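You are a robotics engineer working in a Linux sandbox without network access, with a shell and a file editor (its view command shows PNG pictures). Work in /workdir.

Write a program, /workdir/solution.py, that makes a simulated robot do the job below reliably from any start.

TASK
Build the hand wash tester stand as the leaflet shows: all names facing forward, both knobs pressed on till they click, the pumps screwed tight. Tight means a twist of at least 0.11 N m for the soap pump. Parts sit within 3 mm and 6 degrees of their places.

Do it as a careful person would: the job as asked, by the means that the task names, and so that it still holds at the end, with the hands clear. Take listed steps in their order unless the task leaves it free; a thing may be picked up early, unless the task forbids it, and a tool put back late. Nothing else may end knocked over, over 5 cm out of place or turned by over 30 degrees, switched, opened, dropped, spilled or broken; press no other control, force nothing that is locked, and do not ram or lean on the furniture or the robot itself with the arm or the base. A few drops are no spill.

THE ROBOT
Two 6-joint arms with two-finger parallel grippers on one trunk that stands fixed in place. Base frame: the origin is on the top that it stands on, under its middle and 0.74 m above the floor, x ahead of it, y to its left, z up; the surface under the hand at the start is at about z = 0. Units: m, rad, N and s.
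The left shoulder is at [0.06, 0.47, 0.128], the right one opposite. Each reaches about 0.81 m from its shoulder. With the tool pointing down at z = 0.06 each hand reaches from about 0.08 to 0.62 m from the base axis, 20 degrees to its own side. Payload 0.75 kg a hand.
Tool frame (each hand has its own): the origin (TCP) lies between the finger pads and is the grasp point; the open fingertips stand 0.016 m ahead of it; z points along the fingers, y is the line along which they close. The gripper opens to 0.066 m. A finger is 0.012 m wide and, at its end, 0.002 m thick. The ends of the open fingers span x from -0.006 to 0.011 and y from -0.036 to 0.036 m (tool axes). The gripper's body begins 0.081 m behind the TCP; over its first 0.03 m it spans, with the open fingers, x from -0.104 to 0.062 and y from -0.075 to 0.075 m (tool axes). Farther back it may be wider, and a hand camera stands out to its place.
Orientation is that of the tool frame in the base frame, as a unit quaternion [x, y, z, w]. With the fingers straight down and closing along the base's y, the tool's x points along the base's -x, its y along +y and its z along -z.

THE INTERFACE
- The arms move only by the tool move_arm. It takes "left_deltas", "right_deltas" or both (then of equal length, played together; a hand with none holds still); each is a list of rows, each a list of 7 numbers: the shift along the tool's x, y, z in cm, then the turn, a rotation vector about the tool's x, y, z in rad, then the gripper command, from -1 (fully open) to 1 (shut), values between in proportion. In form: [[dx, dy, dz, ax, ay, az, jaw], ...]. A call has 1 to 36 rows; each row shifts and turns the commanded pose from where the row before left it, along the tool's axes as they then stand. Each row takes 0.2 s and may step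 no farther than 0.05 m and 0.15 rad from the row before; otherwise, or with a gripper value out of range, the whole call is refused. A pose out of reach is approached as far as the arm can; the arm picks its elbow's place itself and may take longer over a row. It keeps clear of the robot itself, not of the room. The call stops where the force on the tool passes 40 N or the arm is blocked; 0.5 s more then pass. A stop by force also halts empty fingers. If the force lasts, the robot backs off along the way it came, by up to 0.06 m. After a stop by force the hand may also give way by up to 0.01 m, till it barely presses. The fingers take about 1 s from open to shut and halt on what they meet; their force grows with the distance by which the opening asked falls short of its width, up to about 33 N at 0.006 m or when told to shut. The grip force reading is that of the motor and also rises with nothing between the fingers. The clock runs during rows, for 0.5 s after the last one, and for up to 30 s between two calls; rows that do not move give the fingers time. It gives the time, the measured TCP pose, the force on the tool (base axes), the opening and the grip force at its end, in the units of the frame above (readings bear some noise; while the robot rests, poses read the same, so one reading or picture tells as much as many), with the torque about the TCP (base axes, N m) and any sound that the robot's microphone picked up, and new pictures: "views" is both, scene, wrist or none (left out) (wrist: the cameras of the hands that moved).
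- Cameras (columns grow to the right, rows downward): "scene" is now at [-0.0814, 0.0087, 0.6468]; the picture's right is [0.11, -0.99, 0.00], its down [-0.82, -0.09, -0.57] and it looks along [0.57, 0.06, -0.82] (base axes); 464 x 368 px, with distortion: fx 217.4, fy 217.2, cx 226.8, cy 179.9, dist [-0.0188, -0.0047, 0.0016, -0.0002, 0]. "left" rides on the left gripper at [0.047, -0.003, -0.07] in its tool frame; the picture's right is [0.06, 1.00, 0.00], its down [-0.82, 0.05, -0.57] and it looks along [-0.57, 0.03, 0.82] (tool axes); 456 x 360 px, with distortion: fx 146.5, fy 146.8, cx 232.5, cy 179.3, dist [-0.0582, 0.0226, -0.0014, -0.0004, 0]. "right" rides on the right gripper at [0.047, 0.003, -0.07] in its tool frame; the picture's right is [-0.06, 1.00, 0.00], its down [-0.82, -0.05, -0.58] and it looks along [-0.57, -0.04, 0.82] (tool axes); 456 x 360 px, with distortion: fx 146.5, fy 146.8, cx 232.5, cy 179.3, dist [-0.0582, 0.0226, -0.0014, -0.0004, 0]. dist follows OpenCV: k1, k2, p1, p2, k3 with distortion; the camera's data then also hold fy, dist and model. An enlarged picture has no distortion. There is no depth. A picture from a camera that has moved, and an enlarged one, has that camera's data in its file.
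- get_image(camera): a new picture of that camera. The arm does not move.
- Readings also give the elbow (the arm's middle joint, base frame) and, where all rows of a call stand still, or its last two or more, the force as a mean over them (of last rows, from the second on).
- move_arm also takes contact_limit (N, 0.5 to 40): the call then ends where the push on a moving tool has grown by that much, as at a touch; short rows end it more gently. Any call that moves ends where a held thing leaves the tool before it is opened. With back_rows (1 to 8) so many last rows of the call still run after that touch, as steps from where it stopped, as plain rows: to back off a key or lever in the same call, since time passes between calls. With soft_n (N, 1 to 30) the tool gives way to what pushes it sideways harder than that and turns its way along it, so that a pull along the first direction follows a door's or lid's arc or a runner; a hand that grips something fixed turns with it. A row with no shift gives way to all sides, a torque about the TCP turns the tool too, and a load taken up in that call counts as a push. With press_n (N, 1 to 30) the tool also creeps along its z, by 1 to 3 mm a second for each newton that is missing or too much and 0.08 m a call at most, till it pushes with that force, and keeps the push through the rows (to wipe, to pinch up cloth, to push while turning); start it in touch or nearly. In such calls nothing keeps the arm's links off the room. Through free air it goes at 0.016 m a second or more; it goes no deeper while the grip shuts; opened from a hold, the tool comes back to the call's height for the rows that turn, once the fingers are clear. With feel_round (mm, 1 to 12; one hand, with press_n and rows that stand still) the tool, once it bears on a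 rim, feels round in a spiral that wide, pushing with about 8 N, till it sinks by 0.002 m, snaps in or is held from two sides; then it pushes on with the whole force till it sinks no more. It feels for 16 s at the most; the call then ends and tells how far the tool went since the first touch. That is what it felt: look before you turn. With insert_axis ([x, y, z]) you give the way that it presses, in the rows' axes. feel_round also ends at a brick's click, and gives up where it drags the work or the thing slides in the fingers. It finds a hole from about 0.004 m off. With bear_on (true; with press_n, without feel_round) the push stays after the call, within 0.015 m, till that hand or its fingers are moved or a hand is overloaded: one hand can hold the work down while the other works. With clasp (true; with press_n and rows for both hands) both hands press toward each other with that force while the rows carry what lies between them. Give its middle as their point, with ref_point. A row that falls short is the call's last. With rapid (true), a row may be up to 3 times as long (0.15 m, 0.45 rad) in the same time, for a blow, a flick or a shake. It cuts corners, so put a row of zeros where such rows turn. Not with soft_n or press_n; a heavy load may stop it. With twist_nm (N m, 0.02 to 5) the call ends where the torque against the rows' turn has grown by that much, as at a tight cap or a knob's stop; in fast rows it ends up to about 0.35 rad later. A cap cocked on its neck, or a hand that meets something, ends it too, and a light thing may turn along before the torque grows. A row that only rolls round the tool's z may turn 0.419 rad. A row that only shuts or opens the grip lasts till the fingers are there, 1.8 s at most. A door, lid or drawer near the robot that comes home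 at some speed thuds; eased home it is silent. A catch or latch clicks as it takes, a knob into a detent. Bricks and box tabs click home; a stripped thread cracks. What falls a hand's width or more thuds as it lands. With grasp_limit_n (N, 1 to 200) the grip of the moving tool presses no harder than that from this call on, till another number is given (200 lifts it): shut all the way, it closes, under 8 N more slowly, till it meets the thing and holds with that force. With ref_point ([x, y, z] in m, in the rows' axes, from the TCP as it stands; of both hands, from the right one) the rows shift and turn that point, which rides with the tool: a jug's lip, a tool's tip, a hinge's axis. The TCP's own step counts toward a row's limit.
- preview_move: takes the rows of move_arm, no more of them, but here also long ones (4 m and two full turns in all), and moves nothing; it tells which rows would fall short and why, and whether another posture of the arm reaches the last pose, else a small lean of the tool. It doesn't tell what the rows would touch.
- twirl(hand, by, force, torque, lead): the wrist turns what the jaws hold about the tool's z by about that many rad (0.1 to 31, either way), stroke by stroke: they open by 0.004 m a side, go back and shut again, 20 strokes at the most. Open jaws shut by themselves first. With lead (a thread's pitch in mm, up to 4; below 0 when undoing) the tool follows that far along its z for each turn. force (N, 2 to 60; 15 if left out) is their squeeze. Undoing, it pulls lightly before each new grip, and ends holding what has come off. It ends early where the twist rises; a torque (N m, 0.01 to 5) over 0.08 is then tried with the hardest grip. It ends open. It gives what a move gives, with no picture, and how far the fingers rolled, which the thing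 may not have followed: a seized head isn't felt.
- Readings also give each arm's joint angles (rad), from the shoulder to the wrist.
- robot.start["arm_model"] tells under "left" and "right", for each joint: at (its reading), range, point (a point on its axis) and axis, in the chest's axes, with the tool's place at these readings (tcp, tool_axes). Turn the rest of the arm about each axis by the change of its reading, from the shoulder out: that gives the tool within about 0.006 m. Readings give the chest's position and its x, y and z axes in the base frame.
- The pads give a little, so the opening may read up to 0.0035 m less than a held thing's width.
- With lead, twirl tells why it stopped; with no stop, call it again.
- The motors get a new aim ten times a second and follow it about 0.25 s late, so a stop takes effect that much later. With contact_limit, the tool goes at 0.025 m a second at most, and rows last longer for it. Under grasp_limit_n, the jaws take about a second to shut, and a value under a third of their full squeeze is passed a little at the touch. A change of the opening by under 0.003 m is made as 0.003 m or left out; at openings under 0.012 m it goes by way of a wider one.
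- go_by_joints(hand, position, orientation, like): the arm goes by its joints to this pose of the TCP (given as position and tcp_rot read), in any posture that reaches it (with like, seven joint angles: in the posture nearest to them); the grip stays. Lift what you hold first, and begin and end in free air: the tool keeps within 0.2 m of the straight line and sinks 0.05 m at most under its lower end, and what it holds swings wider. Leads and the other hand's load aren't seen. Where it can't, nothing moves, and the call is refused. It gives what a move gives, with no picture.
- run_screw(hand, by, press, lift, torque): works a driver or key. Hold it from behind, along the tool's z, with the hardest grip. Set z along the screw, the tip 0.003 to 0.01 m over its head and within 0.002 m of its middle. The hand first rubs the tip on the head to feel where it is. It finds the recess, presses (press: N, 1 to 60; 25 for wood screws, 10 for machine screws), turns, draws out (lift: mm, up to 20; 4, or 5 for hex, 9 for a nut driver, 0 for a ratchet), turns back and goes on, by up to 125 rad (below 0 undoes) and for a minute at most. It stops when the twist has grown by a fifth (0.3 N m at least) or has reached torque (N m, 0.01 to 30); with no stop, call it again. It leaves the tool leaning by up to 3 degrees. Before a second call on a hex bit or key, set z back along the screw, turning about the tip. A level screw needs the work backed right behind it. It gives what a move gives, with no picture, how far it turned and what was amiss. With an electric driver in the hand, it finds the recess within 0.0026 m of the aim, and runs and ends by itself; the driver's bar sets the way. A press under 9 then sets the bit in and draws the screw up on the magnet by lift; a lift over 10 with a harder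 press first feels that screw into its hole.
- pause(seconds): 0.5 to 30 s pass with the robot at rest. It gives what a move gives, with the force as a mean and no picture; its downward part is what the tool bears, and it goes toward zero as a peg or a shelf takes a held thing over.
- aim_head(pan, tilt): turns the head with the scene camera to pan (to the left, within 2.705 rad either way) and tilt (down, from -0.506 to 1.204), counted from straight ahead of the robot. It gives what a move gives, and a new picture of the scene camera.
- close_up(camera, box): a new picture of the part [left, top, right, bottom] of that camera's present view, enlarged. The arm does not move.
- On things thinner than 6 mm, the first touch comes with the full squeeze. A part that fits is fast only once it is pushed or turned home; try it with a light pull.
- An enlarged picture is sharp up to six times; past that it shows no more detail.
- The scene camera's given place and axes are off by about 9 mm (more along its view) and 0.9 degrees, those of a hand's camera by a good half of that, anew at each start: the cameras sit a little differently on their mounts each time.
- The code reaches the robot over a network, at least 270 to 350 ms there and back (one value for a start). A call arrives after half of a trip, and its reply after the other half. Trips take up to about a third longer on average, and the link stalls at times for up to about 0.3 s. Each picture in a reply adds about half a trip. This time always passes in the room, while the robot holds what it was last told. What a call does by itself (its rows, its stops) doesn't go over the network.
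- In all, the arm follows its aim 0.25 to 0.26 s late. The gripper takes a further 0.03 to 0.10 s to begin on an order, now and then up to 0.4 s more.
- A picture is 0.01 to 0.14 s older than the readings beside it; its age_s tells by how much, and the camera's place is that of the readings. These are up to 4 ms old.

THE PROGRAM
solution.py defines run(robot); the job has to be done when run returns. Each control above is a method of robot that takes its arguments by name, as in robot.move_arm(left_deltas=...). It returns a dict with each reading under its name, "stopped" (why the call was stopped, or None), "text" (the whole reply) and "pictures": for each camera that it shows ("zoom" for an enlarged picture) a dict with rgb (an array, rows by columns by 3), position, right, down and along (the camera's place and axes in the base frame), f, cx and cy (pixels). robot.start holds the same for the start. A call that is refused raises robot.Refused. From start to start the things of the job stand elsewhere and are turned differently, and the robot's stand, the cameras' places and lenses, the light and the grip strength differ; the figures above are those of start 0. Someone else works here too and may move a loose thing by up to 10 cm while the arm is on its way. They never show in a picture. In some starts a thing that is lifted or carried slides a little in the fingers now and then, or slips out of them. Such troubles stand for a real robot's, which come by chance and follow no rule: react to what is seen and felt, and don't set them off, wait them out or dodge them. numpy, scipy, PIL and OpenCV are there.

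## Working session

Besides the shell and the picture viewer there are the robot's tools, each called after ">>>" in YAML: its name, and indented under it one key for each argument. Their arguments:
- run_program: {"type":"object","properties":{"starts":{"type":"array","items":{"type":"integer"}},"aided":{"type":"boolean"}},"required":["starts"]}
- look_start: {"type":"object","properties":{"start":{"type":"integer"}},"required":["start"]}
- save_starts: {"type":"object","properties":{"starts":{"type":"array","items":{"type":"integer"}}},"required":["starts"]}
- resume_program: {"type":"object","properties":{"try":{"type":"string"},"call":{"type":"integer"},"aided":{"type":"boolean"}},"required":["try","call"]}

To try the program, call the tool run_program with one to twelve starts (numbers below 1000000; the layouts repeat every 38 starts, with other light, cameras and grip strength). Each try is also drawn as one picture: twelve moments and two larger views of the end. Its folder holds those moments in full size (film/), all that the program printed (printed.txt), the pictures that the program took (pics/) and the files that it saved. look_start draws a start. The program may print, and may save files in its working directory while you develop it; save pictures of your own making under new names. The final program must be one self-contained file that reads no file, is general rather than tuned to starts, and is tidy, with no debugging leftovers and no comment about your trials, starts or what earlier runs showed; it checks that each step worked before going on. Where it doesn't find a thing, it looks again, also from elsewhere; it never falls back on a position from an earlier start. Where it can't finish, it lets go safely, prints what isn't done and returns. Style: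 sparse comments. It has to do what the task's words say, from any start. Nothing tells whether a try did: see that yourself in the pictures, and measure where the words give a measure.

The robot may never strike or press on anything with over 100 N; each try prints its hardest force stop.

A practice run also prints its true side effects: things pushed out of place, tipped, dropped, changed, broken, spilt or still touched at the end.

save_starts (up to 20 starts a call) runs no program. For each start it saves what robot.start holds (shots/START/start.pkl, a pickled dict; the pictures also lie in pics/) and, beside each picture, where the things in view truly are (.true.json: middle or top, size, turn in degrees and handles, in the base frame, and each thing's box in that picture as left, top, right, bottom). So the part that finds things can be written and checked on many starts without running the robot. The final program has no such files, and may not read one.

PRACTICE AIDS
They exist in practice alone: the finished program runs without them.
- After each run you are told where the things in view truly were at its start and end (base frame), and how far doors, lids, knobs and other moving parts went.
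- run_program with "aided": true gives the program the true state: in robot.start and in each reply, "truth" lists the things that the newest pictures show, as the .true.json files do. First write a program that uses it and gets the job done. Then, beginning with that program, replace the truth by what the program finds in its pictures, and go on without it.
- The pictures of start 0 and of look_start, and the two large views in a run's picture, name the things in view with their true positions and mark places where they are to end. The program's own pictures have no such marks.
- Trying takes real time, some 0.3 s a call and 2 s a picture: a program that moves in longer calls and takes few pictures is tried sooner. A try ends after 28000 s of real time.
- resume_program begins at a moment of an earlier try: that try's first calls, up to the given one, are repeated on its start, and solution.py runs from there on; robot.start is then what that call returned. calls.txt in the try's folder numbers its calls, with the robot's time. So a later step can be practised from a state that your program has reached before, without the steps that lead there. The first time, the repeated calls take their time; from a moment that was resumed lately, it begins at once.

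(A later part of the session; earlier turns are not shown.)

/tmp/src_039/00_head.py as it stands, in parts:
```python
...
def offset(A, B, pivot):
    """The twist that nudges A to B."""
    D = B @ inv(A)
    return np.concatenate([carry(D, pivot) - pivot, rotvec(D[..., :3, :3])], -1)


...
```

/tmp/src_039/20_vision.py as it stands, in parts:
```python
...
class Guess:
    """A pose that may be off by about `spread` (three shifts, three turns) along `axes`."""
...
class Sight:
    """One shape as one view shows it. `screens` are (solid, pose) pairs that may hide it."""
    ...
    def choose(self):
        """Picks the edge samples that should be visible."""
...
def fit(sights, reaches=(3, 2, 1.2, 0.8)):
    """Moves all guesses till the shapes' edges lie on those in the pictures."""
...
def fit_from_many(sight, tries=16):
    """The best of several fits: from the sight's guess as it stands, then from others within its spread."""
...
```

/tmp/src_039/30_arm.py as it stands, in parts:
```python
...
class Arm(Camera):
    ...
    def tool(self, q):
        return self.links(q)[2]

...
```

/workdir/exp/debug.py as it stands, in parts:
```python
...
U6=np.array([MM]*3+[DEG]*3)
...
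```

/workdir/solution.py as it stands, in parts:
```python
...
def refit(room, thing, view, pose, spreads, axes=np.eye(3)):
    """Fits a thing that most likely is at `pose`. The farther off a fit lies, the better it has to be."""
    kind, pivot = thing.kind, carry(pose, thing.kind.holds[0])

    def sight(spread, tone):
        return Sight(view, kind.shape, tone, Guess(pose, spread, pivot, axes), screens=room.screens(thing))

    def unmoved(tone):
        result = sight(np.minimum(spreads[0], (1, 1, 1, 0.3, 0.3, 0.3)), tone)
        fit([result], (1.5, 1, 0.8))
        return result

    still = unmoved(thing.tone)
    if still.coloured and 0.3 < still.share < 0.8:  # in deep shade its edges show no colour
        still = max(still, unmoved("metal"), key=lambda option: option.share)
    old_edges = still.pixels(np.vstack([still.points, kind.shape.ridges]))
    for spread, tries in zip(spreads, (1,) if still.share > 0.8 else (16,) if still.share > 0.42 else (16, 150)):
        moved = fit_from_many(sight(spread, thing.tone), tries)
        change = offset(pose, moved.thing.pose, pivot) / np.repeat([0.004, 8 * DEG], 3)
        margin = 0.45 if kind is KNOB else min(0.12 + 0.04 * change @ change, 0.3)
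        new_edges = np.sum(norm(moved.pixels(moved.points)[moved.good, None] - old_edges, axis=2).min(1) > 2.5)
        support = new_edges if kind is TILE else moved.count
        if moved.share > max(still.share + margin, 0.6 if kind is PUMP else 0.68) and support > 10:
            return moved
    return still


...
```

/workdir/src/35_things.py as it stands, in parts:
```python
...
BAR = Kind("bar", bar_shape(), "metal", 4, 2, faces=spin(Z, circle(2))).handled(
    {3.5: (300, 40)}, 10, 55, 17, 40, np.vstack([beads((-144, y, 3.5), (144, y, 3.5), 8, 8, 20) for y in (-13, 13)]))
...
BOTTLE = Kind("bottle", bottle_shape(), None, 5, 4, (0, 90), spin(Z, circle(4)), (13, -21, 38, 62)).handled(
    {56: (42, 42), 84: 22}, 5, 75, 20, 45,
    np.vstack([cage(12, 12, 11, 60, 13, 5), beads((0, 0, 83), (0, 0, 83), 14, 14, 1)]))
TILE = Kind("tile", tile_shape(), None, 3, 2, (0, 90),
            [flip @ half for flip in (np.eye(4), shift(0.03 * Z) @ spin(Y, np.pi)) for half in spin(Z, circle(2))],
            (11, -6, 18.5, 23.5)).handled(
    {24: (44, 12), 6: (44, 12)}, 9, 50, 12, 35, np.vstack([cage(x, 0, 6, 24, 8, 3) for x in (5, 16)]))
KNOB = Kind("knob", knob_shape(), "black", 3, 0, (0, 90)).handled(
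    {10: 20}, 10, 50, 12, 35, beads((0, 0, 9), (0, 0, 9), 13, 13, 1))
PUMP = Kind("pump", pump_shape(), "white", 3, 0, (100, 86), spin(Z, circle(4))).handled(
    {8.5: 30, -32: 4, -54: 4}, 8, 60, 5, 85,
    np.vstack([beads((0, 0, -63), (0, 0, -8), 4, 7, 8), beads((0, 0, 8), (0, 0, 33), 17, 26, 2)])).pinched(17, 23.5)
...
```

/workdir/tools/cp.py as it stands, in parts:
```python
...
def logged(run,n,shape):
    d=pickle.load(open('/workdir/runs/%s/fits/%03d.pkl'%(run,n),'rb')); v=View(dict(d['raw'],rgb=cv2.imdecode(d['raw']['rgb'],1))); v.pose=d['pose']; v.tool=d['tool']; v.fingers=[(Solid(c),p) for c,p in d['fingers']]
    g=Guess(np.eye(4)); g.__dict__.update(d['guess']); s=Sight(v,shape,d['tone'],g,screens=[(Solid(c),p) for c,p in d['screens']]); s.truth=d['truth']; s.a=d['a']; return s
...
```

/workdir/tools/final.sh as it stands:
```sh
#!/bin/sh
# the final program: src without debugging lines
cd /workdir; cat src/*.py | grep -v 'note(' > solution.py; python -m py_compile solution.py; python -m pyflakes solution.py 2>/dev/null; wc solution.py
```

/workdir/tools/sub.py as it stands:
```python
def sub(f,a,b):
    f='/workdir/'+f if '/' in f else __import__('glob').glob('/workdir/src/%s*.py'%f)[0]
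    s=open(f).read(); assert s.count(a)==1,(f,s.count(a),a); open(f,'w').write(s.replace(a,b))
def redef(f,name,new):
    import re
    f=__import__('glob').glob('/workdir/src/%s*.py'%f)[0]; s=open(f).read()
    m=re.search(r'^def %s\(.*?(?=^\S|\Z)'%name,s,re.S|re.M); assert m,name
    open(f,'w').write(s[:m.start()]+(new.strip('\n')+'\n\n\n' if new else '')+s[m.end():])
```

```bash
cd /workdir && grep "held pump" runs/039_start70/debug.txt | cut -c1-150 | head -30; cat > exp/t20.py <<'E'
exec(open('/workdir/tools/cp.py').read())
import re
run='039_start70'
ns=[int(m) for m in re.findall(r'#(\d+) held pump',open('/workdir/runs/%s/debug.txt'%run).read())]
for n in [n for n in ns if 210<n<242]:
    s=logged(run,n,PUMP.shape); v=s.view; pose=s.thing.start; pivot=s.thing.pivot
    def sight(spread): return Sight(v,PUMP.shape,'white',Guess(pose,spread,pivot,v.tool[:3,:3]),screens=s.screens)
    st=sight((1,.6,1,.3,.3,.3)); fit([st],(1.5,1,.8))
    print(n,'still',round(st.share,2),st.count,st.outline.sum())
    for spread,tries in zip([(4, 0.6, 4, 1.5, 8, 1.5), (7, 0.6, 7, 1.5, 22, 1.5)],(16,150)):
        m=fit_from_many(sight(spread),tries)
        print('    moved',round(m.share,2),m.count,m.outline.sum(),round(m.score,2),offset(pose,m.thing.pose,pivot)/U6)
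E
python exp/t20.py
```

```text
[380 997s]#157 held pump 0.697 85 [-0.16  0.2  -0.02 -0.07  0.03  0.12]
[383 1007s]#158 held pump 0.677 84 [ 0.04 -0.11 -0.12 -0.07 -0.02  0.13]
[385 1012s]#160 held pump 0.727 64 [-0.04 -0.01  0.03 -0.01 -0.02  0.02]
[690 1874s]#213 held pump 0.7 56 [-0.24  0.05 -0.22  0.03  0.03  0.1 ]
[692 1881s]#214 held pump 0.713 57 [ 0.05 -0.1   0.04  0.02  0.03  0.06]
[694 1886s]#216 held pump 0.731 49 [-0.02  0.03 -0.09  0.01 -0.    0.01]
[699 1914s]#218 held pump 0.676 25 [-4.38 -0.17  8.35 -0.2  39.25 -0.25]
[710 1934s]#229 held pump 0.805 33 [ 9.93 -0.37  0.36 -1.22  5.   -0.65]
[712 1951s]#230 held pump 0.634 26 [0.13 0.06 0.18 0.01 0.01 0.  ]
[714 1956s]#232 held pump 0.639 23 [-6.99 -0.19 -3.32 -0.43  0.95 -0.21]
[719 1974s]#234 held pump 0.667 24 [-1.4   0.05 -5.84  0.07 -1.87  0.04]
[726 1984s]#237 held pump 0.405 15 [ 0.11 -0.1  -0.12 -0.01  0.01 -0.01]
[731 1995s]#239 held pump 0.405 15 [ 0.15 -0.11 -0.12 -0.01  0.01 -0.01]
[734 2009s]#240 held pump 0.528 19 [-0.41  0.01 -0.49 -0.01  0.02 -0.  ]
[736 2014s]#242 held pump 0.528 19 [-0.04 -0.14 -0.68 -0.    0.04 -0.  ]
[776 2247s]#252 held pump 0.701 54 [-0.65  0.05 -1.34 -0.54 -1.52 -1.39]
[778 2256s]#253 held pump 0.573 43 [-1.06 -0.08 -0.01 -0.    0.04 -0.02]
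[780 2262s]#255 held pump 0.581 36 [-0.39 -0.01  0.14  0.01  0.02  0.01]
[956 2766s]#287 held pump 0.655 78 [-1.06 -0.02  0.23 -0.03 -0.01  0.16]
[959 2778s]#288 held pump 0.655 78 [-0.12  0.02  0.19  0.01 -0.01 -0.04]
[975 2820s]#293 held pump 0.607 74 [-0.2  -0.04  0.17 -0.01  0.02  0.04]
[978 2834s]#294 held pump 0.844 103 [-0.03 -0.03  0.15 -0.02 -0.07  0.13]
[994 2875s]#299 held pump 0.679 55 [-0.28  0.11  0.5  -0.    0.04  0.  ]
[996 2882s]#300 held pump 0.593 48 [-0.09 -0.17  0.1  -0.    0.04 -0.01]
[998 2887s]#302 held pump 0.701 47 [-0.04  0.02  0.13  0.    0.03  0.  ]
[1187 3415s]#336 held pump 0.574 70 [-0.48 -0.04 -0.23  0.01 -0.01 -0.03]
[1189 3421s]#337 held pump 0.623 76 [-0.08  0.06 -0.26 -0.   -0.01  0.  ]
[1191 3426s]#339 held pump 0.786 66 [-1.68 -0.04  2.26  0.15 -3.79 -0.32]
213 still 0.7 56 80
    moved 0.75 60 80 0.74 [-0.07  0.03  0.31  0.03 -0.44 -0.73]
    moved 0.75 61 81 0.76 [-0.11 -0.    0.27 -0.12 -0.14 -0.67]
214 still 0.71 57 80
    moved 0.75 60 80 0.75 [ 0.21  0.    0.    0.43 -0.5  -0.09]
    moved 0.78 62 80 0.75 [ 0.07  0.14  0.12 -0.18 -1.22  0.03]
216 still 0.73 49 67
    moved 0.73 49 67 0.76 [-0.1   0.01  0.    0.17  0.24  0.03]
    moved 0.73 49 67 0.76 [-0.1   0.01  0.01  0.18  0.23  0.03]
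218 still 0.23 15 65
    moved 0.55 36 66 0.51 [ 3.56  0.19 -1.45 -4.02 -8.81 -0.69]
    moved 0.68 25 37 0.58 [  5.85  -0.41  -7.39  -7.85 -38.33  -3.05]
229 still 0.29 10 35
    moved 0.8 33 41 0.73 [-7.76  2.96 -5.46  2.8   4.26  0.94]
    moved 0.79 30 38 0.81 [-8.96  3.36 -5.39  3.81  5.96  1.11]
230 still 0.63 26 41
    moved 0.74 28 38 0.72 [-0.01 -0.97  1.93 -2.36  1.13 -0.07]
    moved 0.74 28 38 0.72 [-0.53 -3.25  2.31 -7.09  2.21 -0.2 ]
232 still 0.33 13 39
    moved 0.64 23 36 0.59 [ 2.02  7.47 -0.08 -0.81  0.69 -0.04]
    moved 0.62 26 42 0.61 [ -0.75  -2.87  10.87 -10.22   3.44  -0.45]
234 still 0.29 10 35
    moved 0.67 24 36 0.62 [ 0.66  3.64  4.74  1.8  -0.52  0.06]
    moved 0.69 25 36 0.66 [ 0.72  3.87  5.34  2.66 -0.64  0.1 ]
237 still 0.41 15 37
    moved 0.46 17 37 0.42 [-0.13 -0.47  0.21  0.22  0.06  0.25]
    moved 0.51 18 35 0.52 [ 0.37  1.05  4.29  8.47 -3.83  0.71]
239 still 0.41 15 37
    moved 0.46 17 37 0.41 [-0.15 -0.51 -0.02 -0.29  0.29  0.2 ]
    moved 0.55 26 47 0.49 [  1.36   2.73  -8.12 -17.44   7.48  -1.59]
240 still 0.53 19 36
    moved 0.58 21 36 0.58 [-0.8   0.44  1.14  0.37  1.2   0.04]
    moved 0.58 21 36 0.58 [-0.83  0.47  1.34  0.44  1.42  0.04]
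```

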